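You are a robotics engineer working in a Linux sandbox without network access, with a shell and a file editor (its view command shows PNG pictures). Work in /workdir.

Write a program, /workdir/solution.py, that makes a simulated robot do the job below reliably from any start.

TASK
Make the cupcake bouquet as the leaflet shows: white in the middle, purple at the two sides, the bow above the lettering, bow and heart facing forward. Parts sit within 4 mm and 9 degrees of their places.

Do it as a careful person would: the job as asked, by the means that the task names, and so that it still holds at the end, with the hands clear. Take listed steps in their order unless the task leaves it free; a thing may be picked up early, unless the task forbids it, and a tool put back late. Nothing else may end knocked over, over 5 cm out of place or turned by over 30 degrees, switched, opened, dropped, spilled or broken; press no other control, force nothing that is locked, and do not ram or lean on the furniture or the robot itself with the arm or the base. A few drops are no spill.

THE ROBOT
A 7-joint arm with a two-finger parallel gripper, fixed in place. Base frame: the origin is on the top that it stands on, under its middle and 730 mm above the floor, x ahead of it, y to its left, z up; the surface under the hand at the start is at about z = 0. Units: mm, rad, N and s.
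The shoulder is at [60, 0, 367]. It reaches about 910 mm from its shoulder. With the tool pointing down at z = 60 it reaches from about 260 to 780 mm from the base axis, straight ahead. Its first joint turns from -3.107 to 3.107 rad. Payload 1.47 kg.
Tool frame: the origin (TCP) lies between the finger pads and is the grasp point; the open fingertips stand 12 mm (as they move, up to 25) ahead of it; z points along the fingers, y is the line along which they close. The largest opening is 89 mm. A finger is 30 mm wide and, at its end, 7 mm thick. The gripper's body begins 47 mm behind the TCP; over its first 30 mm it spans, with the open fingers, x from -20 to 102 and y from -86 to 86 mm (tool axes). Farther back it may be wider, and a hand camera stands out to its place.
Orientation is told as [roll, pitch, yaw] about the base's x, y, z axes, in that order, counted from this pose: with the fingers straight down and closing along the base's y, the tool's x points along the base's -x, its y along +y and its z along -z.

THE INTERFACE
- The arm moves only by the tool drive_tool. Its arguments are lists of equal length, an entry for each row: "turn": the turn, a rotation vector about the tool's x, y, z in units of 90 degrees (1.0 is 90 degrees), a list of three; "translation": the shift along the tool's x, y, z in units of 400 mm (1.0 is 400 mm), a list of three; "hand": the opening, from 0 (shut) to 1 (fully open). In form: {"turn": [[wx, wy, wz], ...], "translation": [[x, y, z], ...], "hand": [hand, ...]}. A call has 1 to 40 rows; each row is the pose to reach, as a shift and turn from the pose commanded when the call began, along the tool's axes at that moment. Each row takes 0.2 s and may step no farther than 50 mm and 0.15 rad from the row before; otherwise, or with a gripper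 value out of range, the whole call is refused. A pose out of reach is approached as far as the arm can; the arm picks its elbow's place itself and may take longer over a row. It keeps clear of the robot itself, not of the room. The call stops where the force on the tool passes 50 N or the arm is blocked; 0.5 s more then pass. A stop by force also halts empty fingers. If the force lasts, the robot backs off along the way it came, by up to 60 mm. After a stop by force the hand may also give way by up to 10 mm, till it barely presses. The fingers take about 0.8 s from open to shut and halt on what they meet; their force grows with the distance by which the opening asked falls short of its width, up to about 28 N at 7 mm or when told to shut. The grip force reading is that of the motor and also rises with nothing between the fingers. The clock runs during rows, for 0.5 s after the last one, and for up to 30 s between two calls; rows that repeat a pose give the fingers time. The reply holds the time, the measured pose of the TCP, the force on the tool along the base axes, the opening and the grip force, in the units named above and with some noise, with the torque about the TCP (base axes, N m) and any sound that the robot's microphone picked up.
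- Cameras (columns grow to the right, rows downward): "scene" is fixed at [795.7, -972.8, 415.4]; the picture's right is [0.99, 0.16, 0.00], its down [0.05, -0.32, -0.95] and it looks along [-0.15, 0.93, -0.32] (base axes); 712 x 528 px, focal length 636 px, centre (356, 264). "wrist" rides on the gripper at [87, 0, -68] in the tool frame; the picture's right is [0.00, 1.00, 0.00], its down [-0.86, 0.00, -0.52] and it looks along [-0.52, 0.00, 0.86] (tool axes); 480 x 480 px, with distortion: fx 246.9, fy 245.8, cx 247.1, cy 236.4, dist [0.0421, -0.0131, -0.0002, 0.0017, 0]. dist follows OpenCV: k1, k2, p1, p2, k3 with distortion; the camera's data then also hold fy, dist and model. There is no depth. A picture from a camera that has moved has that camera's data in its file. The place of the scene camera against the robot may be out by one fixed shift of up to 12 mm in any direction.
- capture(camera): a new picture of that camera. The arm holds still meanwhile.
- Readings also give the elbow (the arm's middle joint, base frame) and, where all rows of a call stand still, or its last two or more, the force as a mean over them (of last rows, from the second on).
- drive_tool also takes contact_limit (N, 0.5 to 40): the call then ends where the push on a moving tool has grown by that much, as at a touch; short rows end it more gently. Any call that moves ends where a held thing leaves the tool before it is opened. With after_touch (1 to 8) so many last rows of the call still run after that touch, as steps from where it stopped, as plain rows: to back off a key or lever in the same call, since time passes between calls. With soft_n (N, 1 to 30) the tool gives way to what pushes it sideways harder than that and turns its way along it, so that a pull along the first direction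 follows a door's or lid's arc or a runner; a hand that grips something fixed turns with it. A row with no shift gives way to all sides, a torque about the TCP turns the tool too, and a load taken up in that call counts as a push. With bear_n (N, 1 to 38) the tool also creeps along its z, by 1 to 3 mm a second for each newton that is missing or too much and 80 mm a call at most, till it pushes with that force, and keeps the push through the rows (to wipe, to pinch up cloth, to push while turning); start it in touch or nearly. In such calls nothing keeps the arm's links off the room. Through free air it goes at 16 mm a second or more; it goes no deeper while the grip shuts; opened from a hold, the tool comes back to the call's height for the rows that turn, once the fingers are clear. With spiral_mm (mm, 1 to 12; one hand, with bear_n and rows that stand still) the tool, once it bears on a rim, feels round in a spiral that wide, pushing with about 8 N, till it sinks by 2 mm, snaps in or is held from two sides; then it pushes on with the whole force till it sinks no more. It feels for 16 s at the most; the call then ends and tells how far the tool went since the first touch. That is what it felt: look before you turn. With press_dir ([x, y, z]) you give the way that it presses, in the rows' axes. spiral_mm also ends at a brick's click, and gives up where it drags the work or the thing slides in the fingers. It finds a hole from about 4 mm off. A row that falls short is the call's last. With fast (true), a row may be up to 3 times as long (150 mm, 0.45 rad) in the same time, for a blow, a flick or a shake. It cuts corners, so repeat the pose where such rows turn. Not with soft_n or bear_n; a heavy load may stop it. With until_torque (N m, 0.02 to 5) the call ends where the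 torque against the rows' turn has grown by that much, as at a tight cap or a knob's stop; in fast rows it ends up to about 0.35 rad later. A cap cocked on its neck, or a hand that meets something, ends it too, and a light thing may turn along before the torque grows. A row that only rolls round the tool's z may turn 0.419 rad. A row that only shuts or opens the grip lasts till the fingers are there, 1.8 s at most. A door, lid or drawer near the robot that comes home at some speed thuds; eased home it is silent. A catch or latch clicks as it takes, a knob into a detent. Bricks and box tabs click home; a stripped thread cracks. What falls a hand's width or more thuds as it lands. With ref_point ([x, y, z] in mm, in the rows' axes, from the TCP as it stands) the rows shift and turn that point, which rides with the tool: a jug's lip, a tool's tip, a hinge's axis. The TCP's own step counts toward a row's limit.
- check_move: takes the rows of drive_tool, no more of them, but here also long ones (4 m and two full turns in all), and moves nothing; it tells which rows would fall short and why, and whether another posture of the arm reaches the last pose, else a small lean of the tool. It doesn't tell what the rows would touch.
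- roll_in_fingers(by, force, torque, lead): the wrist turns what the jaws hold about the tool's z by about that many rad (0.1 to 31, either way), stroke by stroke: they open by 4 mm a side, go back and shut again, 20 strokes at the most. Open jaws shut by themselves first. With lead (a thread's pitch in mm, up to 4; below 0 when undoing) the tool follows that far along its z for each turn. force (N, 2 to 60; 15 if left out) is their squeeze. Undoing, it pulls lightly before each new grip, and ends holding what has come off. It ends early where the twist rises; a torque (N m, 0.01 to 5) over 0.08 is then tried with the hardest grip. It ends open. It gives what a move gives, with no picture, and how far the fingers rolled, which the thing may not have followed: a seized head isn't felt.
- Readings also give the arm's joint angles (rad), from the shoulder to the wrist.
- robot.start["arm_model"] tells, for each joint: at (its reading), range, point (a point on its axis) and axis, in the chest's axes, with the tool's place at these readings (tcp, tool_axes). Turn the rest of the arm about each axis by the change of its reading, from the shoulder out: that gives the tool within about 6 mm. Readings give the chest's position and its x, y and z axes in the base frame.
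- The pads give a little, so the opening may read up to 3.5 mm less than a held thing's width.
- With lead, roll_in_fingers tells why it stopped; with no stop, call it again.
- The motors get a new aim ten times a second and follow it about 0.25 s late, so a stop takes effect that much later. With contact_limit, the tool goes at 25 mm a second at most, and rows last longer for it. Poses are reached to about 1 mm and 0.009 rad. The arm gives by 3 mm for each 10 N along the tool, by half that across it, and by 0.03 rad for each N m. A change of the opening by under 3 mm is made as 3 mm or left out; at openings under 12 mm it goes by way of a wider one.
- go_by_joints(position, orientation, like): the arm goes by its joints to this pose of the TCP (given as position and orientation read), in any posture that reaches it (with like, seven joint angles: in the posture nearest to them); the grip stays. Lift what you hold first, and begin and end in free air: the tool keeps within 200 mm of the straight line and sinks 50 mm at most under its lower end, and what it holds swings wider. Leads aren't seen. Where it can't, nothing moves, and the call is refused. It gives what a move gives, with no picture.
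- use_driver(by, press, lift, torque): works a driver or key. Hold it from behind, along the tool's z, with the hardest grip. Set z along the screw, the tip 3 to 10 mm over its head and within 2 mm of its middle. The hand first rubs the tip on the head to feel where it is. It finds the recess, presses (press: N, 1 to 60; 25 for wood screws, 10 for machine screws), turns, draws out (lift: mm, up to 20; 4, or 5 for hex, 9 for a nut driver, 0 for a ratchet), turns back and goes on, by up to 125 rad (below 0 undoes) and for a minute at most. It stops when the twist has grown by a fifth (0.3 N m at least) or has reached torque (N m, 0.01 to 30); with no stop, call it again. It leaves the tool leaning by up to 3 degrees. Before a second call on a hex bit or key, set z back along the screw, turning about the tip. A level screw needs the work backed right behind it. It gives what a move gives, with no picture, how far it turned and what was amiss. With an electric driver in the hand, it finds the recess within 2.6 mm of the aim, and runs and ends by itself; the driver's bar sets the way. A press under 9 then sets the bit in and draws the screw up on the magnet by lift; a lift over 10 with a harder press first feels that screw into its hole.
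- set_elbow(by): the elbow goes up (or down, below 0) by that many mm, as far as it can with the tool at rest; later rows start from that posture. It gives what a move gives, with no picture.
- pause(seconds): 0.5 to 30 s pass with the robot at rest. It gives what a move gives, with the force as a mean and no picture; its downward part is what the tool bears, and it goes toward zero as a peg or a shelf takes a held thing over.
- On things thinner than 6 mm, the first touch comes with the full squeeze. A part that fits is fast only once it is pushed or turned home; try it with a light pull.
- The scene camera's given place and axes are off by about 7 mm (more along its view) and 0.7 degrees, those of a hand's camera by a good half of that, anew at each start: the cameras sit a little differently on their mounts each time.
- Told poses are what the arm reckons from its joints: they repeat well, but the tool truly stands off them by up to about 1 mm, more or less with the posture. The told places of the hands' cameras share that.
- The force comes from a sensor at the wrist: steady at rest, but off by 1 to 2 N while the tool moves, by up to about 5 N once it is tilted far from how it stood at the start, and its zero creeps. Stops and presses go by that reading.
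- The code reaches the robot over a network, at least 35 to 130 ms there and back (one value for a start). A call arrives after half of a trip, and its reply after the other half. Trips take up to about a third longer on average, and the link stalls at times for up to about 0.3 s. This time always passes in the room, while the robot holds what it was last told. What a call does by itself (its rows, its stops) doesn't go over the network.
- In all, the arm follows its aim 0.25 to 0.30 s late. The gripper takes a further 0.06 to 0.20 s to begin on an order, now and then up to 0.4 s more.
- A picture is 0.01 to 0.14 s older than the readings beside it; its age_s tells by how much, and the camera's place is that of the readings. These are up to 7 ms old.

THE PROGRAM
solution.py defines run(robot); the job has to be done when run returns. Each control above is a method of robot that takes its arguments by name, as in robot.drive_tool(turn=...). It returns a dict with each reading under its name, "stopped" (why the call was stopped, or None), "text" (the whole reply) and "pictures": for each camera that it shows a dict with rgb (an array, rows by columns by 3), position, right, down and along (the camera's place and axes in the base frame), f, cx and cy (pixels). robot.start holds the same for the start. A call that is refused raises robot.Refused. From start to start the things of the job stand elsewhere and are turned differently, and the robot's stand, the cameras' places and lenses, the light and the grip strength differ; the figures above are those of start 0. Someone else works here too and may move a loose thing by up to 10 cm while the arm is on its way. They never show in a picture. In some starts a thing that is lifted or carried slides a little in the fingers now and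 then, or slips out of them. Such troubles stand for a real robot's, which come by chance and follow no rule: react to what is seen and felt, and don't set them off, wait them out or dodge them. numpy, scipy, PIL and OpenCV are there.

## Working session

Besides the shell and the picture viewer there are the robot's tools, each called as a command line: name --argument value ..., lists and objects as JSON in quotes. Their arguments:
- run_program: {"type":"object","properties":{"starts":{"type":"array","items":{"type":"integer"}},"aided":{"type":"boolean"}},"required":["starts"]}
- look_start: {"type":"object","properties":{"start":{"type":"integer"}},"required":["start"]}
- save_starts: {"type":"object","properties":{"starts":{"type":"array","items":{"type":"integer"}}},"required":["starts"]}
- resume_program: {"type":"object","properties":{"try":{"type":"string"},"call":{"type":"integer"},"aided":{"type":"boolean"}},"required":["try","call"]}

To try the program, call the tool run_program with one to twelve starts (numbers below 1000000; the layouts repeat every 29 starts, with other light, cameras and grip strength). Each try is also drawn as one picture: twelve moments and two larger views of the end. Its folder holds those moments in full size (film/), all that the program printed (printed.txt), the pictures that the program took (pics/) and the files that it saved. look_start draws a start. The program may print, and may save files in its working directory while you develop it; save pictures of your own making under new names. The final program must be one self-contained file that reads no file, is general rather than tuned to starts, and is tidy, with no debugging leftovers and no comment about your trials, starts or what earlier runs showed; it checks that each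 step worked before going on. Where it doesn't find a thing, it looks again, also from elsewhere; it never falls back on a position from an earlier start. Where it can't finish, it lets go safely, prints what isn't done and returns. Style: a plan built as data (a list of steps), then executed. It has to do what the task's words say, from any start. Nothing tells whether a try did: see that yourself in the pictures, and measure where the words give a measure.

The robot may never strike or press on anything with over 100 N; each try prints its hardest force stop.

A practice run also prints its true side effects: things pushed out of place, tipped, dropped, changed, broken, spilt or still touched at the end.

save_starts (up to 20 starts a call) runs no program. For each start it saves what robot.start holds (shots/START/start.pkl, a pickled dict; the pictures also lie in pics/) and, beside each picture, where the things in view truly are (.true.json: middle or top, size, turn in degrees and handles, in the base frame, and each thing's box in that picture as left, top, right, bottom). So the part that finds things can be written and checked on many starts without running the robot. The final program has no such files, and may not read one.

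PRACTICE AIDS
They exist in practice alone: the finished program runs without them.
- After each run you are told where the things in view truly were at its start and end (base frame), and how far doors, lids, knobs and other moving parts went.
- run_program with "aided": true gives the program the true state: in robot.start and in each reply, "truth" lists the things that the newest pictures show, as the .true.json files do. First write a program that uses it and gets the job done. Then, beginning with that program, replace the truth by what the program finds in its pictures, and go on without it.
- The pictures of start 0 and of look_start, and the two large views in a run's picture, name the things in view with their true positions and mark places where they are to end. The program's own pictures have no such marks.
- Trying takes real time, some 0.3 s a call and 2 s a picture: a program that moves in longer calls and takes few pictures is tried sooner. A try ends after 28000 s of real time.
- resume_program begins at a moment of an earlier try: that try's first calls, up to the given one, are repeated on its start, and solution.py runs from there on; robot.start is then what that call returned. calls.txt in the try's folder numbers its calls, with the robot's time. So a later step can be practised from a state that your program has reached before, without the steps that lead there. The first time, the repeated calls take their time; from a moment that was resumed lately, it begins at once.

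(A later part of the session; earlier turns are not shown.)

```bash
cd /workdir && wc -l src/*.py && cat src/20_kinematics.py src/60_arm.py
```

```text
   92 src/10_geometry.py
  103 src/20_kinematics.py
  155 src/30_shapes.py
  304 src/40_vision.py
  189 src/50_search.py
  155 src/55_plan.py
  163 src/60_arm.py
  149 src/70_grips.py
  579 src/80_job.py
 1889 total


# ---------------------------------------------------------------- the arm's shape

SHOULDER = np.array([60.0, 0, 367])
UPPER_ARM = np.array([52.5, 0, 293])
FOREARM = np.array([-77.5, 0, 342.5])
WRIST_TO_TCP = np.array([-76.0, 0, 246.8])
FLANGE_AXES = np.diag([-1.0, -1, 1])
DOWN_AXES = np.diag([-1.0, 1, -1])
JOINT_MIN = np.array([-3.054, -2.024, -3.054, 0.4, -3.054, -1.658, -3.054])  # 0.4: elbow straight
JOINT_MAX = np.array([3.054, 2.059, 3.054, 3.159, 3.054, 3.106, 3.054])
FULL_OPENING = 89.0


def forward(q):
    """Tool pose, elbow and wrist for joint angles (..., 7)."""
    q = np.moveaxis(np.asarray(q, float), -1, 0)
    upper = about(2, q[0]) @ about(1, q[1]) @ about(2, q[2])
    fore = upper @ about(1, q[3])
    hand = fore @ about(2, q[4]) @ about(1, q[5])
    elbow = SHOULDER + upper @ UPPER_ARM
    wrist = elbow + fore @ FOREARM
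    return pose(wrist + hand @ WRIST_TO_TCP, hand @ about(2, q[6]) @ FLANGE_AXES), elbow, wrist


def joint_solutions(tools, samples):
    """Postures for tool poses (n, 4, 4), sampled over the last joint, and the pose each is for."""
    index = np.repeat(np.arange(len(tools)), samples)
    q7 = np.tile(np.linspace(-2.95, 2.95, samples), len(tools))
    hand = tools[index, :3, :3] @ FLANGE_AXES @ about(2, -q7)
    reach = np.einsum('nji,nj->ni', hand, tools[index, :3, 3] - SHOULDER) - WRIST_TO_TCP
    a, b = norm(UPPER_ARM), norm(FOREARM)
    with np.errstate(invalid='ignore', divide='ignore'):
        bend = np.arccos(((reach ** 2).sum(1) - a * a - b * b) / (2 * a * b))
        q4 = angle_between(UPPER_ARM, FOREARM) + bend
        span = about(1, -q4) @ UPPER_ARM + FOREARM
        roll = np.arcsin(-reach[:, 1] / span[:, 0])
    ok = np.isfinite(roll)
    index, q7, hand, reach, q4, span, roll = (v[ok] for v in (index, q7, hand, reach, q4, span, roll))
    found = []
    for q5 in (roll, wrap(math.pi - roll)):
        q6 = wrap(np.arctan2(span[:, 0] * np.cos(q5), span[:, 2]) - np.arctan2(reach[:, 0], reach[:, 2]))
        m = hand @ about(1, -q6) @ about(2, -q5) @ about(1, -q4)
        for s in (1, -1):
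            found.append(np.c_[np.arctan2(s * m[:, 1, 2], s * m[:, 0, 2]),
                               s * np.arccos(np.clip(m[:, 2, 2], -1, 1)),
                               np.arctan2(s * m[:, 2, 1], -s * m[:, 2, 0]), q4, q5, q6, q7])
    q, index = np.vstack(found), np.tile(index, 4)
    ok = (joint_room(q) > 0.08).all(1)
    return q[ok], index[ok]


def joint_room(q):
    return np.minimum(q - JOINT_MIN, JOINT_MAX - q)


def awkwardness(q):
    """Low with the elbow up, the wrist bent forward and every joint far from its ends."""
    cramped = (np.maximum(0, 1 - joint_room(q) / 0.45) ** 2).sum(-1)
    straight = np.exp(-(np.maximum(q[..., 5] + 0.17, 0) / 0.3) ** 2)
    return 1.5 * q[..., 2] ** 2 + 0.25 * q[..., 4] ** 2 + 0.03 * q[..., 6] ** 2 + 4 * cramped + 3 * straight


def postures(tools, near=None, samples=90):
    """The best posture for each tool pose, if asked close to a given one; NaN where there is none."""
    tools = np.asarray(tools)
    q, index = joint_solutions(tools, samples)
    cost = awkwardness(q)
    if near is not None:
        cost = 0.1 * cost + ((q - np.broadcast_to(near, (len(tools), 7))[index]) ** 2).sum(1)
    order = np.lexsort((cost, index))
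    solved, first = np.unique(index[order], return_index=True)
    best = np.full((len(tools), 7), np.nan)
    best[solved] = q[order[first]]
    return best


def fingertip(opening):
    """How far ahead of the TCP the fingertips stand: they swing on links 55 mm long."""
    return math.sqrt(55 ** 2 - (opening / 2 - 9) ** 2) - 30


def hand_balls(opening):
    """Balls (x, y, z, radius) that fill the fingers, the gripper and its camera, in tool axes."""
    half, tip = opening / 2, fingertip(opening)
    finger = [(x, half + 3.5, tip - back, 3.8) for x in (-11.5, -4, 4, 11.5) for back in (3.5, 10)]
    finger += [(x, half + 6.5, tip - back, 7.5) for x in (-8, 8) for back in (19, 31)]
    finger += [(x, half + 11, tip - 46, 11) for x in (-5, 5)]
    finger += [(0, half + 21, tip - 64, 12), (0, half + 32, tip - 85, 11)]
    side = finger + [(0, 31, -68, 24), (0, 40, -58, 14), (0, 22, -100, 31), (0, 15, -135, 37)]
    middle = [(0, 0, -68, 24), (-38, 0, -100, 22), (-38, 0, -120, 22), (93, 0, -78, 23),
              (68, 0, -104, 10), (50, 0, -122, 10), (0, 0, -175, 41), (0, 0, -215, 43), (0, 0, -255, 45)]
    return np.array(side + [(x, -y, z, r) for x, y, z, r in side] + middle, float)


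def robot_balls(q, hand):
    """Centres (n, k, 3) and radii (k) of the balls that fill the hand and the arm in postures q."""
    tool, elbow, wrist = forward(q)
    centres = hand[:, :3] @ tool[:, :3, :3].transpose(0, 2, 1) + tool[:, None, :3, 3]
    share = np.linspace(0, 1, 7)[:, None]
    forearm = elbow[:, None] * (1 - share) + wrist[:, None] * share
    return np.concatenate([centres, forearm], 1), np.r_[hand[:, 3], 62, 62, 58, 55, 52, 52, 55]


# ---------------------------------------------------------------- moving the arm

RISES = 60, 130, 230  # heights over a pose from which the arm may come down to it
TOLLS = {25: 1, 6: 12}  # how dear a swing is that keeps so far off things


class Trouble(Exception):
    """Something went wrong in a way that another attempt may mend."""


class NoWay(Trouble):
    """The arm cannot get to a posture."""


class Lost(Trouble):
    """A thing is not where it was thought to be."""

    def __init__(self, kind, place):
        super().__init__(f'the {kind.name} is not where it was')
        self.kind, self.place = kind, place


def neutral(azimuth):
    """A high pose near the column, from which the whole table can be reached."""
    outward = about(2, azimuth) @ X
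    return pose(SHOULDER * X + 420 * outward + 440 * Z, axes_along(-Z, outward))


def bearing(place):
    return math.atan2(place[1], place[0] - SHOULDER[0])


def swing_path(a, b):
    """Postures evenly between two postures, and the places of the TCP in them."""
    path = np.linspace(a, b, 6 + int(np.abs(b - a).max() / 0.04))
    return path, forward(path)[0][:, :3, 3]


def swing_is_clear(a, b, hand, things, room):
    """Whether the arm can swing from one posture to another, with up to this much room the farther from both."""
    path, track = swing_path(a, b)
    gaps = clearance(*robot_balls(path, hand), things)
    ends = [gaps[i] - 2 + 0.1 * np.maximum(norm(track - track[i], axis=1) - 60, 0) for i in (0, -1)]
    return bool((gaps >= np.minimum(np.minimum(*ends), room)).all())


def legs(a, b):
    """The ends of the pieces of a swing that are each straight enough, and roll the arm little enough, for one call."""
    _, track = swing_path(a, b)
    line = np.linspace(track[0], track[-1], len(track))
    straight = norm(track - line, axis=1).max() < 160 and track[:, 2].min() > line[:, 2].min() - 35
    if straight and np.abs(b - a)[[2, 4]].max() < 0.75:
        return [b]
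    return legs(a, (a + b) / 2) + legs((a + b) / 2, b)


def stopovers(posture, least_rise):
    """Postures by way of which the arm may leave or reach a posture; the last is the neutral one."""
    tool = forward(posture)[0]
    away = about(2, bearing(tool[:3, 3])) @ X * np.clip((500 - norm(tool[:2, 3])) / 400, -0.6, 0.6)
    raised = [pose(way * rise) @ tool for rise in RISES if rise >= least_rise for way in (Z, Z + away)]
    high = postures([neutral(bearing(tool[:3, 3]))])[0]
    return [q for q in (*postures(raised, near=posture), np.r_[high[:4], posture[4:]], high) if np.isfinite(q[0])]


def route(start, goal, hand, things, least_rise):
    """The shortest clear way from one posture to another as a list of postures, or None."""
    leaving, reaching = stopovers(start, least_rise), stopovers(goal, least_rise)
    nodes = np.array([start, *leaving, (leaving[-1] + reaching[-1]) / 2, *reaching, goal])
    lengths = 0.5 + norm(nodes - nodes[:, None], axis=2) - 0.5 * np.eye(len(nodes))
    allowed = np.tile(np.r_[clearance(*robot_balls(nodes[:-1], hand), things) > 8, True], (len(nodes), 1))
    if least_rise and forward(start)[0][2, 3] < 350:
        allowed[0, len(leaving) + 1:] = False
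    if least_rise and forward(goal)[0][2, 3] < 350:
        allowed[:-len(reaching) - 1, -1] = False
    queue, reached = [(0, 0, [0], 0)], set()
    while queue:
        _, cost, way, room = heapq.heappop(queue)
        last = way[-1]
        if last in reached or last and not swing_is_clear(*nodes[way[-2:]], hand, things, room):
            continue
        if last == len(nodes) - 1:
            return [end for a, b in itertools.pairwise(nodes[way]) for end in legs(a, b)]
        reached.add(last)
        for i, (room, toll) in itertools.product(np.flatnonzero(allowed[last]), TOLLS.items()):
            so_far = cost + toll * lengths[last, i]
            heapq.heappush(queue, (so_far + lengths[i, -1], so_far, way + [i], room))
    return None


class Arm:
    def __init__(self, robot):
        self.robot = robot
        self.asked = FULL_OPENING
        self.note(robot.start)

    def note(self, reply, aim=None):
        """Takes in the readings. `aim` is the pose last commanded, from which the next rows count."""
        self.tool = pose(reply['position'], Rotation.from_euler('xyz', reply['orientation']).as_matrix() @ DOWN_AXES)
        self.joints = np.array(reply['joint angles'])
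        self.opening, self.grip_force = reply['opening'], reply['grip_force']
        self.stopped = reply.get('stopped')
        self.aim = self.tool if aim is None or self.stopped or apart(aim, self.tool)[0] > 4 else aim

    def drive(self, rows, opening, **options):
        self.asked = opening
        reply = self.robot.drive_tool(turn=(rows[:, 3:] / (math.pi / 2)).tolist(), translation=(rows[:, :3] / 400).tolist(),
                                      hand=[float(opening) / FULL_OPENING] * len(rows), **options)
        self.note(reply, None if 'soft_n' in options else self.aim @ twist(rows[-1]))

    def grip(self, opening):
        self.drive(np.zeros((1, 6)), opening)

    def await_steady_grip(self):
        """Waits until the fingers, which may chatter on a soft part, have come to rest."""
        readings = []
        for _ in range(20):
            readings.append((self.opening, self.grip_force))
            if len(readings) > 2 and (np.ptp(readings[-3:], axis=0) < (0.6, 1.5)).all():
                return
            self.note(self.robot.pause(seconds=0.6), self.aim)

    def slide(self, goal, pace=20.0, **options):
        """Goes straight towards a pose, `pace` mm a row, and tells how far from it the tool ended."""
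        step = untwist(inv(self.aim) @ goal)
        count = int(np.clip(math.ceil(max(norm(step[:3]) / pace, norm(step[3:]) / 0.08)), 1, 40))
        self.drive(step * np.arange(1, count + 1)[:, None] / count, self.asked, **options)
        distance, angle = apart(self.tool, goal)
        return max(distance, 60 * angle)

    def bear(self, direction, **forces):
        """Presses in a direction for three seconds, giving way to the sides."""
        self.drive(np.zeros((15, 6)), self.asked, press_dir=(direction @ self.tool[:3, :3]).tolist(), **forces)

    def swing(self, posture):
        """Goes by the joints and tells whether it arrived.

        If that is refused, it feels its way straight there or, if the tool has to turn, goes in two halves.
        """
        goal = forward(posture)[0]
        orientation = Rotation.from_matrix(goal[:3, :3] @ DOWN_AXES).as_euler('xyz')
        try:
            self.note(self.robot.go_by_joints(position=goal[:3, 3].tolist(), orientation=orientation.tolist(),
                                              like=posture.tolist()), goal)
        except self.robot.Refused:
            distance, angle = apart(self.tool, goal)
            if angle > 15 * DEG:
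                return self.swing((self.joints + posture) / 2) and self.swing(posture)
            if distance > 1.2 * RISES[-1] or angle > 3 * DEG:
                raise
            self.slide(goal, pace=5, contact_limit=5)
        return apart(self.tool, goal)[0] < 5

    def travel(self, goal, hand, things):
        """Takes a clear way to a posture, and tells whether the arm arrived or was stopped on the way."""
        for least_rise in (0, *RISES):
            way = route(self.joints, goal, hand, things, least_rise)
            if way:
                with contextlib.suppress(self.robot.Refused):
                    return all(self.swing(posture) for posture in way)
        raise NoWay('the arm has no clear way')
```

```bash
cd /workdir && cat src/70_grips.py
```

```text
# ---------------------------------------------------------------- choosing grips

Hold = namedtuple('Hold', [
    'cost',
    'width',  # of the part, between the pads
    'turns',  # of that line from the part's y, in degrees
    'height',  # of that line on the part
    'lean',  # how far the fingers may lean from the part's axis, in degrees
    'spots',  # where the line may meet the pads: off their middle and behind their ends, the best first
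    'squeeze'])  # the openings to ask for, one after the other
HOLDS = {
    CUP: [Hold(0, 50, (0,), 28.2, 90, ((0, 6),), (52, 42)),
          Hold(10, 50, (0,), 28.2, 135, ((0, 6), (-10, 5), (10, 5)), (52, 42))],
    HEART: [Hold(0, 12, (0, 180), 117, 90, ((0, 13), (0, 6)), (15, 0)),
            Hold(3, 50, (90, 270), 122, 135, ((0, 10), (0, 4), (-11, 4), (11, 4)), (53, 42))],
    BOW: [Hold(0, 14, (0, 180), 78, 90, ((0, 12), (0, 6)), (17, 0)),
          Hold(3, 55, (90, 270), 78, 135, ((0, 10), (0, 4), (-11, 4), (11, 4)), (58, 47))],
    **{kind: [Hold(0, 48, (0,), 29, 90, ((0, 12), (0, 8)), (52, 43.3)),
              Hold(10, 48, (0,), 29, 135, ((0, 12), (0, 6), (-9, 6), (9, 6)), (52, 43.3))] for kind in CUPCAKES}}
SET_DOWN = {CUP: (0, 50, 90), HEART: (90,), BOW: (90,),  # the tilts, in degrees, at which a part may be set down
            **{kind: (0, 76, 108) for kind in CUPCAKES}}
HOVER, LIFT = 70.0, 50.0
RELEASE = 9.0  # how much wider than a part the fingers open to let it go
BACK_TO_FRONT = 20  # the cost of turning a pick round; its two faces look alike

Grip = namedtuple('Grip', 'cost hold tool opening posture')  # `tool` is told in the part's frame


def symmetries(kind):
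    return turn(2, around(2 if kind in PICKS else 24))


def on_pot(thing):
    return lowest(thing) > 50


def way_out(thing):
    """A part that stands in a socket is drawn out along its axis, any other straight up."""
    return thing.axis if on_pot(thing) and thing.tilt < 40 * DEG else Z


def freeing(thing):
    """The stroke that takes a part out of its socket, or just off the table."""
    socketed = on_pot(thing) or thing.kind not in CUPCAKES and thing.tilt < 12 * DEG
    return way_out(thing) * (SEAT_DEPTH[thing.kind] + 6 if socketed else 8)


def lifts(thing, tool, hand, others):
    """The strokes that free a gripped part and take it up, past whatever overhangs it or the hand."""
    points = np.vstack([part.points[::2] for part in thing.kind.parts])
    centres, radii = np.r_[apply(thing.pose, points), apply(tool, hand[:, :3])], np.r_[0 * points[:, 0], hand[:, 3]]
    first, straight = freeing(thing), way_out(thing) * LIFT
    ends = np.r_[[straight, -HOVER * tool[:3, 2]], lathe((20, LIFT), (45, LIFT), (45, first[2] + 20), sides=12)]
    tracks = np.r_[np.linspace(first, ends, 6)[1:], [ends + 25 * Z, ends + 50 * Z]]
    gaps = np.minimum(clearance(centres + tracks[:, :, None], radii, others), 9)
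    merit = gaps[:5].min(0) + gaps.mean(0) / 2 - norm(ends - straight, axis=1) / 20
    best = np.argmax(merit - 100 * np.isnan(postures(pose(ends) @ tool)[:, 0]))
    return [first, ends[best] - first] if best else [straight]


def lying_poses(kind, place, tilt):
    """Poses in which a part with this tilt just touches the table at a place."""
    things = [resting(kind, np.r_[place, 0], yaw, tilt) for yaw in around(8 if tilt else 1)]
    return [pose(-lowest(thing) * Z) @ thing.pose for thing in things]


def stroke_costs(tools, strokes, hand, things):
    """The cost of working at each tool pose, going there and away straight along the strokes.

    It is infinite where that cannot be done. Also gives the postures at the first stroke's far end.
    """
    costs, hovers = np.full(len(tools), np.inf), np.zeros((len(tools), 7))
    gap = clearance(hand[:, :3] @ tools[:, :3, :3].transpose(0, 2, 1) + tools[:, None, :3, 3], hand[:, 3], things)
    left = np.flatnonzero(gap > 1.5)
    q = postures(tools[left])
    left, q = left[np.isfinite(q[:, 0])], q[np.isfinite(q[:, 0])]
    costs[left] = awkwardness(q)
    for stroke in strokes[::-1]:
        hovers[left] = postures((pose(stroke) @ tools)[left], near=q)
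        smooth = np.abs(hovers[left] - q).max(1) < 0.8
        costs[left[~smooth]] = np.inf
        left, q = left[smooth], q[smooth]
        costs[left] += 0.5 * awkwardness(hovers[left])
        for share in (0, 0.15, 0.35, 0.65, 1):
            gap[left] = np.minimum(gap[left], clearance(*robot_balls(q + (hovers[left] - q) * share, hand), things))
    return np.where(gap > 1.2, costs + 15 / np.maximum(gap, 1), np.inf), hovers


def placings(kind, grips, width, targets, things):
    """For each grip, each target pose and each turn that leaves the part looking the same:
    the part's pose, the cost of putting it there and the posture from which to do so."""
    ends = np.concatenate([target @ symmetries(kind) for target in targets])
    outward = np.repeat([way_out(Thing(kind, target)) for target in targets], len(symmetries(kind)), 0)
    hand = np.r_[hand_balls(width + RELEASE), hand_balls(width - 5)]
    costs, hovers = stroke_costs((ends @ grips[:, None]).reshape(-1, 4, 4),
                                 [np.tile(outward * HOVER, (len(grips), 1))], hand, things)
    if kind in PICKS:
        costs[1::2] += BACK_TO_FRONT
    return ends, costs.reshape(len(grips), -1), hovers.reshape(len(grips), -1, 7)


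def useful_grips(kind, targets, things, hold):
    """The grips of a hold with which a part can be put at one of the targets, and at what cost."""
    options = [(*spot, turned * DEG, lean * DEG) for spot in hold.spots for turned in hold.turns
               for lean in range(-hold.lean, hold.lean + 1, 15)]
    sides, depths, turns, leans = np.transpose(options)
    grips = (pose(hold.height * Z, about(2, turns) @ DOWN_AXES) @ turn(1, leans)
             @ pose(np.outer(sides, X) + np.outer(depths - fingertip(hold.width - 2), Z)))
    costs = hold.cost + placings(kind, grips, hold.width, targets, things)[1].min(1)
    blind = leans < -20 * DEG  # the part hides its own foot from the camera
    costs += (leans / 0.6) ** 2 + 0.4 * (depths[0] - depths) + 0.5 * np.abs(sides) + (6 if kind in PICKS else 1) * blind
    return grips[np.isfinite(costs)], costs[np.isfinite(costs)]


def taking_costs(thing, grips, opening, eye, others):
    """The cost of taking a part with each grip, and the posture from which to go in."""
    tools, hand = thing.pose @ grips, hand_balls(opening)
    back = -HOVER * tools[:, :3, 2]
    costs, hovers = stroke_costs(tools, [back, freeing(thing)], hand, others)
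    costs[clearance(hand[:, :3] @ tools[:, :3, :3].transpose(0, 2, 1) + tools[:, None, :3, 3], hand[:, 3], [thing]) < 1] = np.inf
    sights = tools[:, :3, :3] @ eye + tools[:, :3, 3] + back - thing.middle
    hidden = clearance(thing.middle + sights[:, None] * np.linspace(0.25, 1, 8)[:, None], 8, others) < 0
    return costs + 6 * hidden, hovers


def best_grip(thing, useful, eye, others, failed):
    """The best of the grips that `useful` gives for each hold, unlike the tool poses that have failed; or None."""
    best, least = None, np.inf
    spins = symmetries(thing.kind)[:1 if thing.kind in PICKS else None]
    for hold in HOLDS[thing.kind]:
        if least < hold.cost + 4 or not len(useful(hold)[0]):
            continue
        grips, later = useful(hold)
        grips = (spins @ grips[:, None]).reshape(-1, 4, 4)
        extra = np.repeat(later, len(spins)) + sum(8 * alike(thing.pose @ grips, tool) for tool in failed)
        for spare, tight in ((16, 0), (8, 3)):
            if least > extra.min() + tight + 1:
                costs, hovers = taking_costs(thing, grips, hold.width + spare, eye, others)
                costs += extra + tight
                i = costs.argmin()
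                if costs[i] < least:
                    best, least = Grip(costs[i], hold, grips[i], hold.width + spare, hovers[i]), costs[i]
    return best


def alike(tools, tool):
    return (norm(tools[:, :3, 3] - tool[:3, 3], axis=1) < 25) & (norm(tools[:, :3, :3] - tool[:3, :3], axis=(1, 2)) < 0.5)
```

```bash
cd /workdir && cat src/80_job.py
```

```text
# ---------------------------------------------------------------- doing the job

ATTEMPTS = 6
REGRIPS = 6, 100, 100  # the cost of setting a part down and taking it again, time after time
TOUCH = {kind: dict(contact_limit=3) if kind in CUPCAKES else dict(contact_limit=8, soft_n=1.8) for kind in HOLDS}

Choice = namedtuple('Choice', 'cost thing useful')


def camera_at(eye, sight, up):
    return pose(eye, axes_along(sight, np.cross(sight, up)))


def sweep(start, shift):
    """Camera poses that cover the table: along an inner ring and back along an outer one."""
    rings = [(480, 470, -26, np.linspace(-100, 80, 5)), (490, 550, 11, np.linspace(75, -105, 7))]
    cameras = []
    for radius, height, lean, azimuths in rings:
        for azimuth in azimuths[::-1] if start > 0 else azimuths:
            outward = about(2, (azimuth + shift) * DEG) @ X
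            sight = outward * math.sin(lean * DEG) - Z * math.cos(lean * DEG)
            cameras.append(camera_at(SHOULDER * X + radius * outward + height * Z, sight, outward))
    return cameras


def stand(thing, views, others, reach):
    """A part fitted as standing quite upright, with its score."""
    axes = axes_along(Z, thing.pose[:3, 0] + 1e-3 * X)
    start, spread = Thing(thing.kind, pose(thing.middle - thing.kind.middle, axes)), UPRIGHT.copy()
    if not on_pot(thing):
        low, high = FLOORS[thing.kind]
        start.pose[2, 3], spread[2] = np.clip(start.pose[2, 3], low, high), 0.15 + (high - low) / 6
    return best_fit([start], views, others, spread, reach)


def refit(thing, views, others):
    """A loose part as close views show it, with its score. One that stands nearly upright is taken to stand quite so."""
    fits = [best_fit([thing], views, others, LOOSE / 2, reach) for reach in (3, 6)]
    if thing.tilt < 25 * DEG:
        fits += [stand(thing, views, others, reach) for reach in (3, 6)]
    if max(score for _, score in fits) < SURE:
        fits.append(settle(thing.kind, thing.middle, views, others, lowest(thing) - 10 if on_pot(thing) else 0))
    seen, score = max(fits, key=lambda pair: pair[1])
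    if seen.kind is CUP and seen.tilt > 25 * DEG:  # its bowl has the same outline either way up
        flipped = Thing(CUP, seen.pose @ pose(2 * CUP.middle, about(0, math.pi)))
        seen, score = best_fit([seen, flipped], views, others, LOOSE / 2, 3)
    if seen.tilt < (6 if seen.kind is CUP or on_pot(seen) else 19) * DEG:
        seen, _ = stand(seen, views, others, 4)
    return seen, score


class Held:
    """A part in the fingers: its pose in the tool's frame, its shape as the pads squeeze it, and where it was."""

    def __init__(self, origin, hold, at, opening):
        self.origin, self.kind, self.hold, self.pose = origin, origin.kind, hold, at
        self.squeeze = inv(at) @ np.diag([1, 1 if self.kind in PICKS else opening / hold.width, 1, 1]) @ at

    def thing(self, tool, seated=False):
        parts = [part.moved(self.squeeze) for part in (as_seated(self.kind) if seated else self.kind).parts]
        return Thing(Kind(self.kind.name, parts, self.kind.middle[2]), tool @ self.pose)

    def seen_in(self, view, seated):
        """The part as a view shows it, and the score of that.

        It counts as having slid or swivelled only if that shows plainly, which it does least along the line of sight.
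        """
        def tried(shift, pitch, spread, reach):
            guess = Thing(start.kind, frame @ pose(shift * X, about(1, pitch)) @ inv(frame) @ start.pose)
            return best_fit([guess], [view], [], spread, reach, frame)

        def merit(found):
            return found[1] - min(0.4 * apart(found[0].pose, start.pose)[1], 0.12)

        start = self.thing(view.tool, seated)
        frame = pose(start.middle, axes_along(start.middle - view.eye, view.tool[:3, 0]))
        steady = tried(0, 0, (1, 0.4, 0.05, 0.005, 0.04, 0.005), 4)
        pitches = (0,) if steady[1] > 0.7 else (-0.9, -0.6, -0.3, -0.12, 0, 0.12, 0.3, 0.6, 0.9)
        slid, score = max((tried(shift, pitch, (3, 0.4, 4, 0.005, 0.12 if pitch else 0.03, 0.005), 6)
                           for shift in (-6, 0, 6) for pitch in pitches), key=merit)
        slid.pose = pose(-1.3 * frame[:3, 2]) @ slid.pose  # rounded edges make a part look a little farther off
        across, _, along = apply(inv(frame), slid.middle)
        way = math.hypot(across, (0.3 if seated else 0.6) * along, 15 * apart(slid.pose, start.pose)[1])
        return (slid, score) if way > 3 and merit((slid, score)) > 1.12 * merit(steady) else steady

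    def gauge(self, view):
        """Finds how a pick has slid and swivelled from where its stick and its head end, seen against the rack."""
        def moved(x):
            return pivot @ turn(1, x[0] / 100) @ inv(pivot) @ self.pose @ pose(x[1] * Z)

        def misfit(x):
            tops = [view.project(apply(view.tool @ moved(x), part.points))[:, 1].min() for part in self.kind.parts]
            return norm(np.r_[pixels[ends.argmax(1), 1] - (tops[0], min(tops[1:])), 0.3 * x[1]]) ** 2

        pivot = pose(apply(self.pose, self.kind.middle))
        pixels = view.project(apply(view.tool, np.linspace((-120, 0, 60), (60, 0, 60), 300)))
        head, stick, wood = (likeness(sample(view.rgb, pixels), c) for c in (self.kind.parts[1].colour, 'white', 'wood'))
        before = np.r_[np.zeros(9), np.ones(8) / 8]
        ends = np.array([np.convolve(inner, before, 'same') * np.convolve(outer, before[::-1], 'same')
                         for inner, outer in ((stick, wood), (head, stick))])
        print('   gauge', ends.max(1), minimize(misfit, np.zeros(2)).x, file=_LOG)
        if ends.max(1).min() > 0.4:
            self.pose = moved(minimize(misfit, np.zeros(2)).x)

    def balls(self):
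        return np.array([np.r_[apply(self.pose, z * Z), radius] for z, radius in BULK[self.kind]])


class Job:
    def __init__(self, robot):
        self.robot, self.arm, self.table = robot, Arm(robot), Table()
        self.mount = inv(self.arm.tool) @ camera_pose(robot.start['pictures']['wrist'])
        self.lens = self.held = self.lost = None
        self.work, self.failed = self.arm.tool, []  # tool poses: the latest aim, and those that led to trouble
        self.pot_stayed = False  # it seemed to have moved during this step, but close views denied that

    # looking

    def picture(self):
        return self.robot.capture(camera='wrist')['pictures']['wrist']

    def view(self, picture):
        view = View(picture, self.lens, self.arm.opening)
        return view.without([self.held.thing(view.tool)]) if self.held else view

    def look(self):
        return self.view(self.picture())

    def sweep_pictures(self, shift=0):
        start = bearing(self.arm.tool[:3, 3])
        self.stand_back()
        pictures = []
        for posture in postures(np.array(sweep(start, shift)) @ inv(self.mount), samples=181):
            with contextlib.suppress(NoWay):
                self.go(posture)
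                pictures.append(self.picture())
        return pictures

    def views_of(self, point, distance, slant, count):
        """Views of a point from several sides, each from the handiest pose that is clear."""
        views = []
        for side in around(count) + bearing(point) + math.pi:
            sights = [about(2, side + turned) @ about(1, math.pi - slant * share * DEG) @ Z
                      for turned in (0, -0.5, 0.5) for share in (1, 0.4, -0.4)]
            tools = np.array([camera_at(point - sight * (distance + back), sight, about(2, side + math.pi + roll) @ X)
                              for back in (0, 50, 120) for sight in sights for roll in around(12)]) @ inv(self.mount)
            q = postures(tools)
            tools, q = tools[np.isfinite(q[:, 0])], q[np.isfinite(q[:, 0])]
            eyes = (tools @ self.mount)[:, :3, 3]
            cost = awkwardness(q) + norm(eyes - point + sights[0] * distance, axis=1) / 40 + tools[:, :2, 0] @ sights[0][:2]
            cost[clearance(*robot_balls(q, self.hand()), self.table.things()) < 30] = np.inf
            if np.isfinite(cost).any():
                with contextlib.suppress(NoWay):
                    self.go(q[cost.argmin()])
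                    views.append(self.look())
        return views

    def begin(self):
        """Finds everything on the table and calibrates the camera, on the fingers and then on the pot."""
        table = self.table
        self.arm.slide(pose(Z * max(400 - self.arm.tool[2, 3], 0)) @ self.arm.tool, pace=40)
        pictures = [self.robot.start['pictures']['wrist']] + self.sweep_pictures()
        self.lens = lens_from_fingers(pictures, self.mount)
        views = [self.view(picture) for picture in pictures]
        table.update(views)
        if not table.pot:
            self.find_missing()
        views += self.inspect_pot()
        agreeing = [view for view in views if view.shows(table.pot.middle) and table.pot_stands_at(table.pot.pose, [view])]
        table.pot = fit(table.pot, agreeing, table.around_pot(), FLAT, 6, calibrate=True)
        table.refine(table.loose + [table.rack], views)
        self.find_missing()

    def find_missing(self, near=None):
        """Looks again, first around a place and then over the whole table, until nothing is missing."""
        held = self.held.kind if self.held else None
        if not held and self.arm.opening < 50:
            self.stand_back()
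            self.arm.grip(FULL_OPENING)  # shut fingers hide the middle of the picture
        if near is not None:
            self.table.update(self.views_of(np.r_[near[:2], 40], 380, 20, 3), held)
        for shift in (15, -12):
            if self.table.missing(held):
                self.table.update([self.view(picture) for picture in self.sweep_pictures(shift)], held)

    def inspect_pot(self):
        """Places the pot from close views, and gives those views."""
        table = self.table
        for _ in range(3):
            if not table.pot:
                break
            views = self.views_of(table.pot.middle + 25 * Z, 200 if table.done else 170, 24, 3)
            table.update_pot(views)
            table.update_pot(views[-1:])
            views = [view for view in views if not table.gone(table.pot, [view], table.things(but=table.pot))]
            pot = fit(Thing(table.bouquet(), table.pot.pose), views, table.around_pot(), FLAT, 5)
            if len(views) > 1 and all(table.pot_stands_at(pot.pose, [view]) for view in views):
                table.pot.pose = pot.pose
                return views
            if not views:
                self.find_missing(table.pot.middle)
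        raise Trouble('the pot was not found')

    # moving

    def hand(self):
        """Balls that fill the hand and what it holds."""
        balls = hand_balls(self.arm.opening)
        return np.r_[balls, self.held.balls()] if self.held else balls

    def go(self, posture):
        for _ in range(4):
            if self.arm.travel(posture, self.hand(), self.table.things()):
                return
            if not self.held:
                break
            self.measure_held()
        raise Trouble('the arm was stopped on its way')

    def go_to_work(self, hover, tool):
        """Goes to the posture from which a tool pose is reached."""
        self.work = tool
        self.go(hover)

    def stand_back(self):
        self.go(postures([neutral(bearing(self.arm.tool[:3, 3]))])[0])

    def withdraw(self, direction, distance):
        """Goes straight away, carrying on after stops that a sliding part causes."""
        goal = pose(direction * distance) @ self.arm.tool
        for _ in range(3):
            if self.arm.slide(goal, pace=12) < 5 or not self.arm.stopped:
                return

    # taking a part

    def choose(self, things, targets):
        """The thing that is easiest to bring to one of the target poses, with the grips that would do.

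        Things close to the pot go first, before the bouquet grows over them.
        """
        def effort(choice):
            return choice.cost - 20 * (norm((choice.thing.middle - self.table.pot.middle)[:2]) < 160)

        obstacles = self.table.things(but=things[0] if on_pot(things[0]) else None)
        useful = functools.cache(functools.partial(useful_grips, things[0].kind, targets, obstacles))
        choices = [Choice(grip.cost, thing, useful) for thing in things if (grip := self.grip_for(thing, useful))]
        return min(choices, key=effort, default=Choice(np.inf, None, useful))

    def grip_for(self, thing, useful):
        return best_grip(thing, useful, self.mount[:3, 3], self.table.things(but=thing), self.failed)

    def sight(self, thing, views):
        """Brings the pose of a loose part up to date from close views."""
        others = self.table.things(but=thing)
        seen, score = refit(thing, views, others)
        if score < LIKELY or self.table.gone(seen, views[-1:], others):
            self.table.forget(thing)
            raise Lost(thing.kind, thing.middle)
        across = thing.pose[:3, 0]
        if thing.kind in PICKS:
            across = seen.pose[:3, 0] * math.copysign(1, seen.pose[:3, 0] @ across)
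        thing.pose = pose(seen.pose[:3, 3], axes_along(seen.axis, across))  # of all that look alike, the least turned
        return score

    def approach(self, thing, useful):
        """Brings the open hand over a part, looks at it and its neighbours, and gives the grip and the views."""
        table, views = self.table, []
        if thing.tilt > 12 * DEG:
            views = self.views_of(thing.middle, 190, 30, 3)
            self.sight(thing, views)
        for _ in range(3):
            grip = self.grip_for(thing, useful)
            if not grip:
                break
            print('   grip', f'cost {grip.cost:.1f} w {grip.hold.width} open {grip.opening} lean {math.asin(-grip.tool[2, 0]) / DEG:.0f}', grip.posture, file=_LOG)
            self.arm.grip(grip.opening)
            self.go_to_work(grip.posture, thing.pose @ grip.tool)
            views.append(self.look())
            self.sight(thing, views)
            nearby = [other for other in table.loose + [table.rack]
                      if other and other is not thing and norm(other.middle - thing.middle) < 130 + other.kind.radius]
            for other in nearby:
                if table.gone(other, views[-1:], table.things(but=other)):
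                    table.forget(other)
                    raise Lost(other.kind, other.middle)
            if np.isfinite(taking_costs(thing, grip.tool[None], grip.opening, self.mount[:3, 3], table.things(but=thing))[0][0]):
                distance, angle = apart(self.arm.tool, thing.pose @ grip.tool @ pose(-HOVER * Z))
                if distance < 20 and angle < 12 * DEG:
                    return grip, views
        raise Trouble(f'the {thing.kind.name} cannot be gripped')

    def close_on(self, thing, grip, views):
        """Feels the way down around a part, centres on it by a last look and shuts the fingers."""
        arm = self.arm
        arm.slide(thing.pose @ grip.tool @ pose(-45 * Z))
        if arm.slide(thing.pose @ grip.tool, pace=5, contact_limit=5) > 2.5:
            raise Trouble(f'the hand did not get to the {thing.kind.name}')
        self.sight(thing, views + [self.look()])
        distance, angle = apart(arm.tool, thing.pose @ grip.tool)
        if distance > 7 or angle > 10 * DEG:
            raise Trouble(f'the {thing.kind.name} has shifted')
        if distance > 1.2 or angle > 1.5 * DEG:
            arm.slide(thing.pose @ grip.tool, pace=3, contact_limit=5)
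        for opening in grip.hold.squeeze:
            arm.grip(opening)
        arm.await_steady_grip()
        if abs(arm.opening - grip.hold.width + 1) > 4 and thing.kind not in CUPCAKES:
            raise Trouble(f'the fingers missed the {thing.kind.name}')

    def take(self, thing, useful):
        arm = self.arm
        grip, views = self.approach(thing, useful)
        try:
            self.close_on(thing, grip, views)
        except Trouble:
            arm.grip(grip.opening)
            self.withdraw(-arm.tool[:3, 2], HOVER)
            raise
        self.table.forget(thing)
        off_centre = (inv(arm.tool) @ thing.pose @ grip.tool)[:3, 3] * (1, 0, 1)
        self.held = Held(thing, grip.hold, pose(off_centre) @ inv(grip.tool), arm.opening)
        for stroke in lifts(thing, arm.tool, hand_balls(arm.opening), self.table.things()):
            print('   lift NOTE', stroke, file=_LOG) if stroke[:2].any() else 0
            self.withdraw(unit(stroke), norm(stroke))
        self.measure_held()

    def measure_held(self, seated=False):
        """Sees how the part sits in the fingers, and gives the view, in which it is then masked out.

        A pick shows too little of itself for that, so it is only felt to be there.
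        """
        arm, kind = self.arm, self.held.kind
        view = View(self.picture(), self.lens, arm.opening)
        start = self.held.thing(view.tool)
        seen, score = (start, 0) if kind in PICKS else self.held.seen_in(view, seated)
        felt = arm.grip_force > 0.45 and (kind in CUPCAKES or arm.opening > arm.asked + 2)
        print('   held', f'{score:.2f}', self.arm.opening, self.arm.grip_force, (seen.middle - start.middle) @ view.tool[:3, :3], untwist(seen.pose @ inv(start.pose))[3:] @ view.tool[:3, :3] / DEG, 'NOTE' if norm(seen.middle - start.middle) > 2.5 or 0 < score < 0.35 else '', file=_LOG)
        if not felt and (kind not in CUPCAKES or score < FAINT):
            self.held = None
            raise Lost(kind, start.middle)
        if score > FAINT and max(norm(seen.middle - start.middle), apart(seen.pose, start.pose)[0]) > 1:
            self.held.pose = inv(view.tool) @ seen.pose
        return view.without([seen])

    def gauge_pick(self):
        """Measures the held pick over the rack, against whose wood its stick shows, unless its head hides that."""
        pick = self.held.thing(np.eye(4))
        if self.table.rack and angle_between(pick.axis, self.mount[:3, 3] - pick.middle) > 30 * DEG:
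            if self.hover_over(self.table.rack.pose @ pose(block((0, 35), (0, -15), [10]))) is not None:
                self.held.gauge(View(self.picture(), self.lens))

    def fetch(self, step):
        """Takes a part for a step. One that is hard to bring to its place is first set down in a handier way."""
        table, kind = self.table, step.kind
        for regrip in REGRIPS[1:] if kind in PICKS else REGRIPS:
            if not any(thing.kind is kind for thing in table.loose):
                self.find_missing()
            things = [thing for thing in table.loose if thing.kind is kind]
            things = [thing for thing in things if on_pot(thing)] or things
            if not things:
                raise Trouble(f'no {kind.name} was found')
            direct = self.choose(things, [table.seated(step).pose])
            if direct.cost > regrip + 4 and self.set_aside(things, direct.useful, direct.cost - regrip):
                continue
            if not direct.thing:
                break
            return self.take(direct.thing, direct.useful)
        raise Trouble(f'no {kind.name} can be gripped')

    def set_aside(self, things, useful, budget):
        """Puts one of the things where a useful grip can take it, if that is worth it, and tells whether it did."""
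        kind = things[0].kind
        for tilt in SET_DOWN[kind]:
            rests = lying_poses(kind, self.table.free_spot(), tilt)
            rests = [at for at in rests if self.grip_for(Thing(kind, at), useful)] or rests
            choice = self.choose(things, rests)
            if choice.cost < budget:
                self.take(choice.thing, choice.useful)
                self.put_down(rests)
                return True
        return False

    # putting a part in its place

    def locate_seat(self, step, views):
        """Where a step's part has to go as these views see it, which cancels what the arm is off by just here."""
        table = self.table
        others = table.things(but=table.pot)
        pot = fit(table.pot, views, others, (1.5, 1.5, 0.5, 0.002, 0.002, 0.012), 5)
        print('   pot', round(evidence(Thing(table.bouquet(), pot.pose), views[-1:], table.around_pot()), 2), untwist(inv(table.pot.pose) @ pot.pose) / (1, 1, 1, DEG, DEG, DEG), file=_LOG)
        if not table.pot_stands_at(pot.pose, views[-1:]) or apart(pot.pose, table.pot.pose)[0] > 3:
            if not self.pot_stayed:
                raise Lost(POT, table.pot.middle)
            pot = table.pot
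        if step.kind not in CUPCAKES:
            return pot.pose @ seat(step)
        under = Step(1, CUP, step.socket)
        cup = fit(Thing(CUP, pot.pose @ seat(under)), views, table.things(but=under), (1, 1, 0.3, 0.01, 0.01, 0.01), 3)
        return cup.pose @ inv(seat(under)) @ seat(step)

    def hover_over(self, targets):
        """Carries the held part over the handiest of the targets, and gives the pose that it is to take, or None."""
        grip = inv(self.held.pose)
        ends, (costs,), (hovers,) = placings(self.held.kind, grip[None], self.held.hold.width, targets, self.table.things())
        costs += 0.15 * norm(hovers - self.arm.joints, axis=1) + sum(8 * alike(ends @ grip, tool) for tool in self.failed)
        if not np.isfinite(costs).any():
            return None
        best = np.nanargmin(costs)
        self.go_to_work(hovers[best], ends[best] @ grip)
        return ends[best]

    def lower_into(self, step, target):
        """Lowers the held part into its place and tells whether it went in.

        A stem that lands on the socket's rim is let slide down the chamfer.
        """
        arm, axis = self.arm, target[:3, 2]

        def height():
            return (arm.tool @ self.held.pose - target)[:3, 3] @ axis

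        arm.slide(target @ inv(self.held.pose), pace=1.8, **TOUCH[step.kind])
        if step.kind not in CUPCAKES and height() > 12:
            self.measure_held()
            arm.bear(-axis, bear_n=5, soft_n=1.2)
            arm.slide(pose(-height() * axis) @ arm.tool, pace=1.8, **TOUCH[step.kind])
        self.measure_held(seated=True)
        if step.kind in PICKS:
            return height() < 12 and self.resists(-self.table.seated(step).pose[:3, 1])
        foot = arm.tool @ self.held.pose
        return height() < 3.5 and apart(foot, target)[0] < 7 and angle_between(foot[:3, 2], axis) < 10 * DEG

    def resists(self, direction):
        """Whether the held pick resists a light push, as it does once its stick is in the socket."""
        home = self.arm.aim
        left = self.arm.slide(pose(9 * direction) @ home, pace=0.6, contact_limit=2)
        print('   tug', 9 - left, bool(self.arm.stopped), file=_LOG)
        self.arm.slide(home)
        return left > 2

    def insert(self, step):
        """Puts the held part in its place, and tells whether it went in."""
        arm = self.arm
        planned = self.table.seated(step).pose
        end = self.hover_over([planned])
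        if end is None:
            self.put_down(None if step.kind in PICKS else [])
            raise Trouble(f'the {step.kind.name} needs another grip')
        spin, depth = inv(planned) @ end, SEAT_DEPTH[step.kind]
        views = [self.measure_held()]
        target = self.locate_seat(step, views) @ spin
        top, across = arm.tool[:3, 3], self.held.pose[1, :3]
        try:
            for x, y, _ in NUDGES @ np.array([np.cross(across, Z), across]):
                if arm.slide(target @ pose((x, y, depth + 12)) @ inv(self.held.pose), pace=5, contact_limit=3) > 5:
                    break
                target = self.locate_seat(step, views + [self.measure_held()]) @ spin
                arm.slide(target @ pose((x, y, depth + 4)) @ inv(self.held.pose), pace=4, contact_limit=3)
                if self.lower_into(step, target @ pose((x, y, 0))):
                    self.release()
                    self.table.done.append(step)
                    return True
                self.withdraw(target[:3, 2], depth + 8 - (arm.tool @ self.held.pose - target)[:3, 3] @ target[:3, 2])
            return False
        finally:
            self.withdraw(target[:3, 2], (top - arm.tool[:3, 3]) @ target[:3, 2])

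    def put_down(self, targets=None):
        """Puts the held part at one of the target poses or back where it stood; failing that, on a free spot."""
        kind, origin = self.held.kind, self.held.origin
        home = [origin.pose] if origin.tilt < 12 * DEG and not on_pot(origin) else []
        spare = [lying_poses(kind, self.table.free_spot(), tilt) for tilt in SET_DOWN[kind]]
        for poses in filter(None, [home if targets is None else targets, *spare]):
            end = self.hover_over(poses)
            if end is not None:
                self.measure_held()
                return self.let_down(end @ inv(self.held.pose))
        raise Trouble(f'the {kind.name} cannot be set down')

    def let_down(self, goal):
        """Lowers the tool towards a pose until the held part touches, and leaves the part there."""
        self.arm.slide(goal, pace=2, **TOUCH[self.held.kind])
        self.table.loose.append(Thing(self.held.kind, self.arm.tool @ self.held.pose))
        self.release()
        self.withdraw(Z, HOVER)

    def release(self):
        self.arm.grip(self.held.hold.width + RELEASE)
        self.held = None

    # checking

    def sits_right(self, step, views):
        wanted = self.table.seated(step)
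        seen, score = best_fit([wanted], views, self.table.things(but=step), LOOSE / 4, 5)
        print('   seat', step.kind.name, step.socket, len(views), f'score {score:.2f} tilt {angle_between(seen.axis, wanted.axis) / DEG:.1f} {apart(seen.pose, wanted.pose)[1] / DEG:.1f}', apply(inv(wanted.pose), seen.middle) - seen.kind.middle, '' if score > LIKELY and in_place(seen, wanted) else 'NOTE', file=_LOG)
        return score > LIKELY and in_place(seen, wanted)

    def check_seat(self, step, views):
        """Makes sure that a step's part sits in its place; if further views deny it, the part is sought anew."""
        if not self.sits_right(step, views) and not self.sits_right(step, self.inspect_pot()):
            self.table.done.remove(step)
            raise Lost(step.kind, self.table.seated(step).middle)

    def review(self):
        views = self.inspect_pot()
        for step in [step for step in self.table.done if step.kind is not CUP]:
            self.check_seat(step, views)

    # working through the plan

    def recover(self):
        """Seeks what was last found to be gone."""
        lost, self.lost = self.lost, None
        self.pot_stayed = False
        if lost and lost.kind is POT:
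            self.inspect_pot()
            self.pot_stayed = norm(self.table.pot.middle - lost.place) < 2
        elif lost:
            self.find_missing(lost.place)

    def attempt(self, step):
        if self.held and self.held.kind is not step.kind:
            self.put_down()
        if not self.held:
            self.fetch(step)
        if not self.insert(step):
            if step.kind in PICKS:
                self.gauge_pick()
            raise Trouble(f'the {step.kind.name} did not go in')
        self.check_seat(step, [self.look()])

    def next_step(self, plan, failures):
        """Stage follows stage; a step that fails waits until the others of its stage have had their turn."""
        def urgency(step):
            return step.stage, bool(self.held) and self.held.kind is not step.kind, failures[step] // 2

        return min((step for step in plan if step not in self.table.done), key=urgency, default=None)

    def execute(self, plan):
        failures = Counter()
        while True:
            step = None
            try:
                self.recover()
                step = self.next_step(plan, failures)
                if not step:
                    return self.review()
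                self.attempt(step)
            except Trouble as trouble:
                self.lost = trouble if isinstance(trouble, Lost) else None
                self.failed.append(self.work)
                failures[step] += 1
                if failures[step] == ATTEMPTS:
                    raise

    def finish(self):
        """Leaves the hand empty and clear of everything."""
        with contextlib.suppress(Trouble):
            if self.held:
                self.put_down()
        if self.held:
            self.let_down(pose(-lowest(self.held.thing(self.arm.tool)) * Z) @ self.arm.tool)
        with contextlib.suppress(Trouble):
            self.stand_back()


def run(robot):
    job = Job(robot)
    try:
        job.begin()
        job.execute(PLAN)
    except (Trouble, robot.Refused) as trouble:
        left = [f'{step.kind.name} ({step.socket})' for step in PLAN if step not in job.table.done]
        print(f'Stopped because {trouble}. Not done: {", ".join(left) or "the last check"}.')
    job.finish()
```

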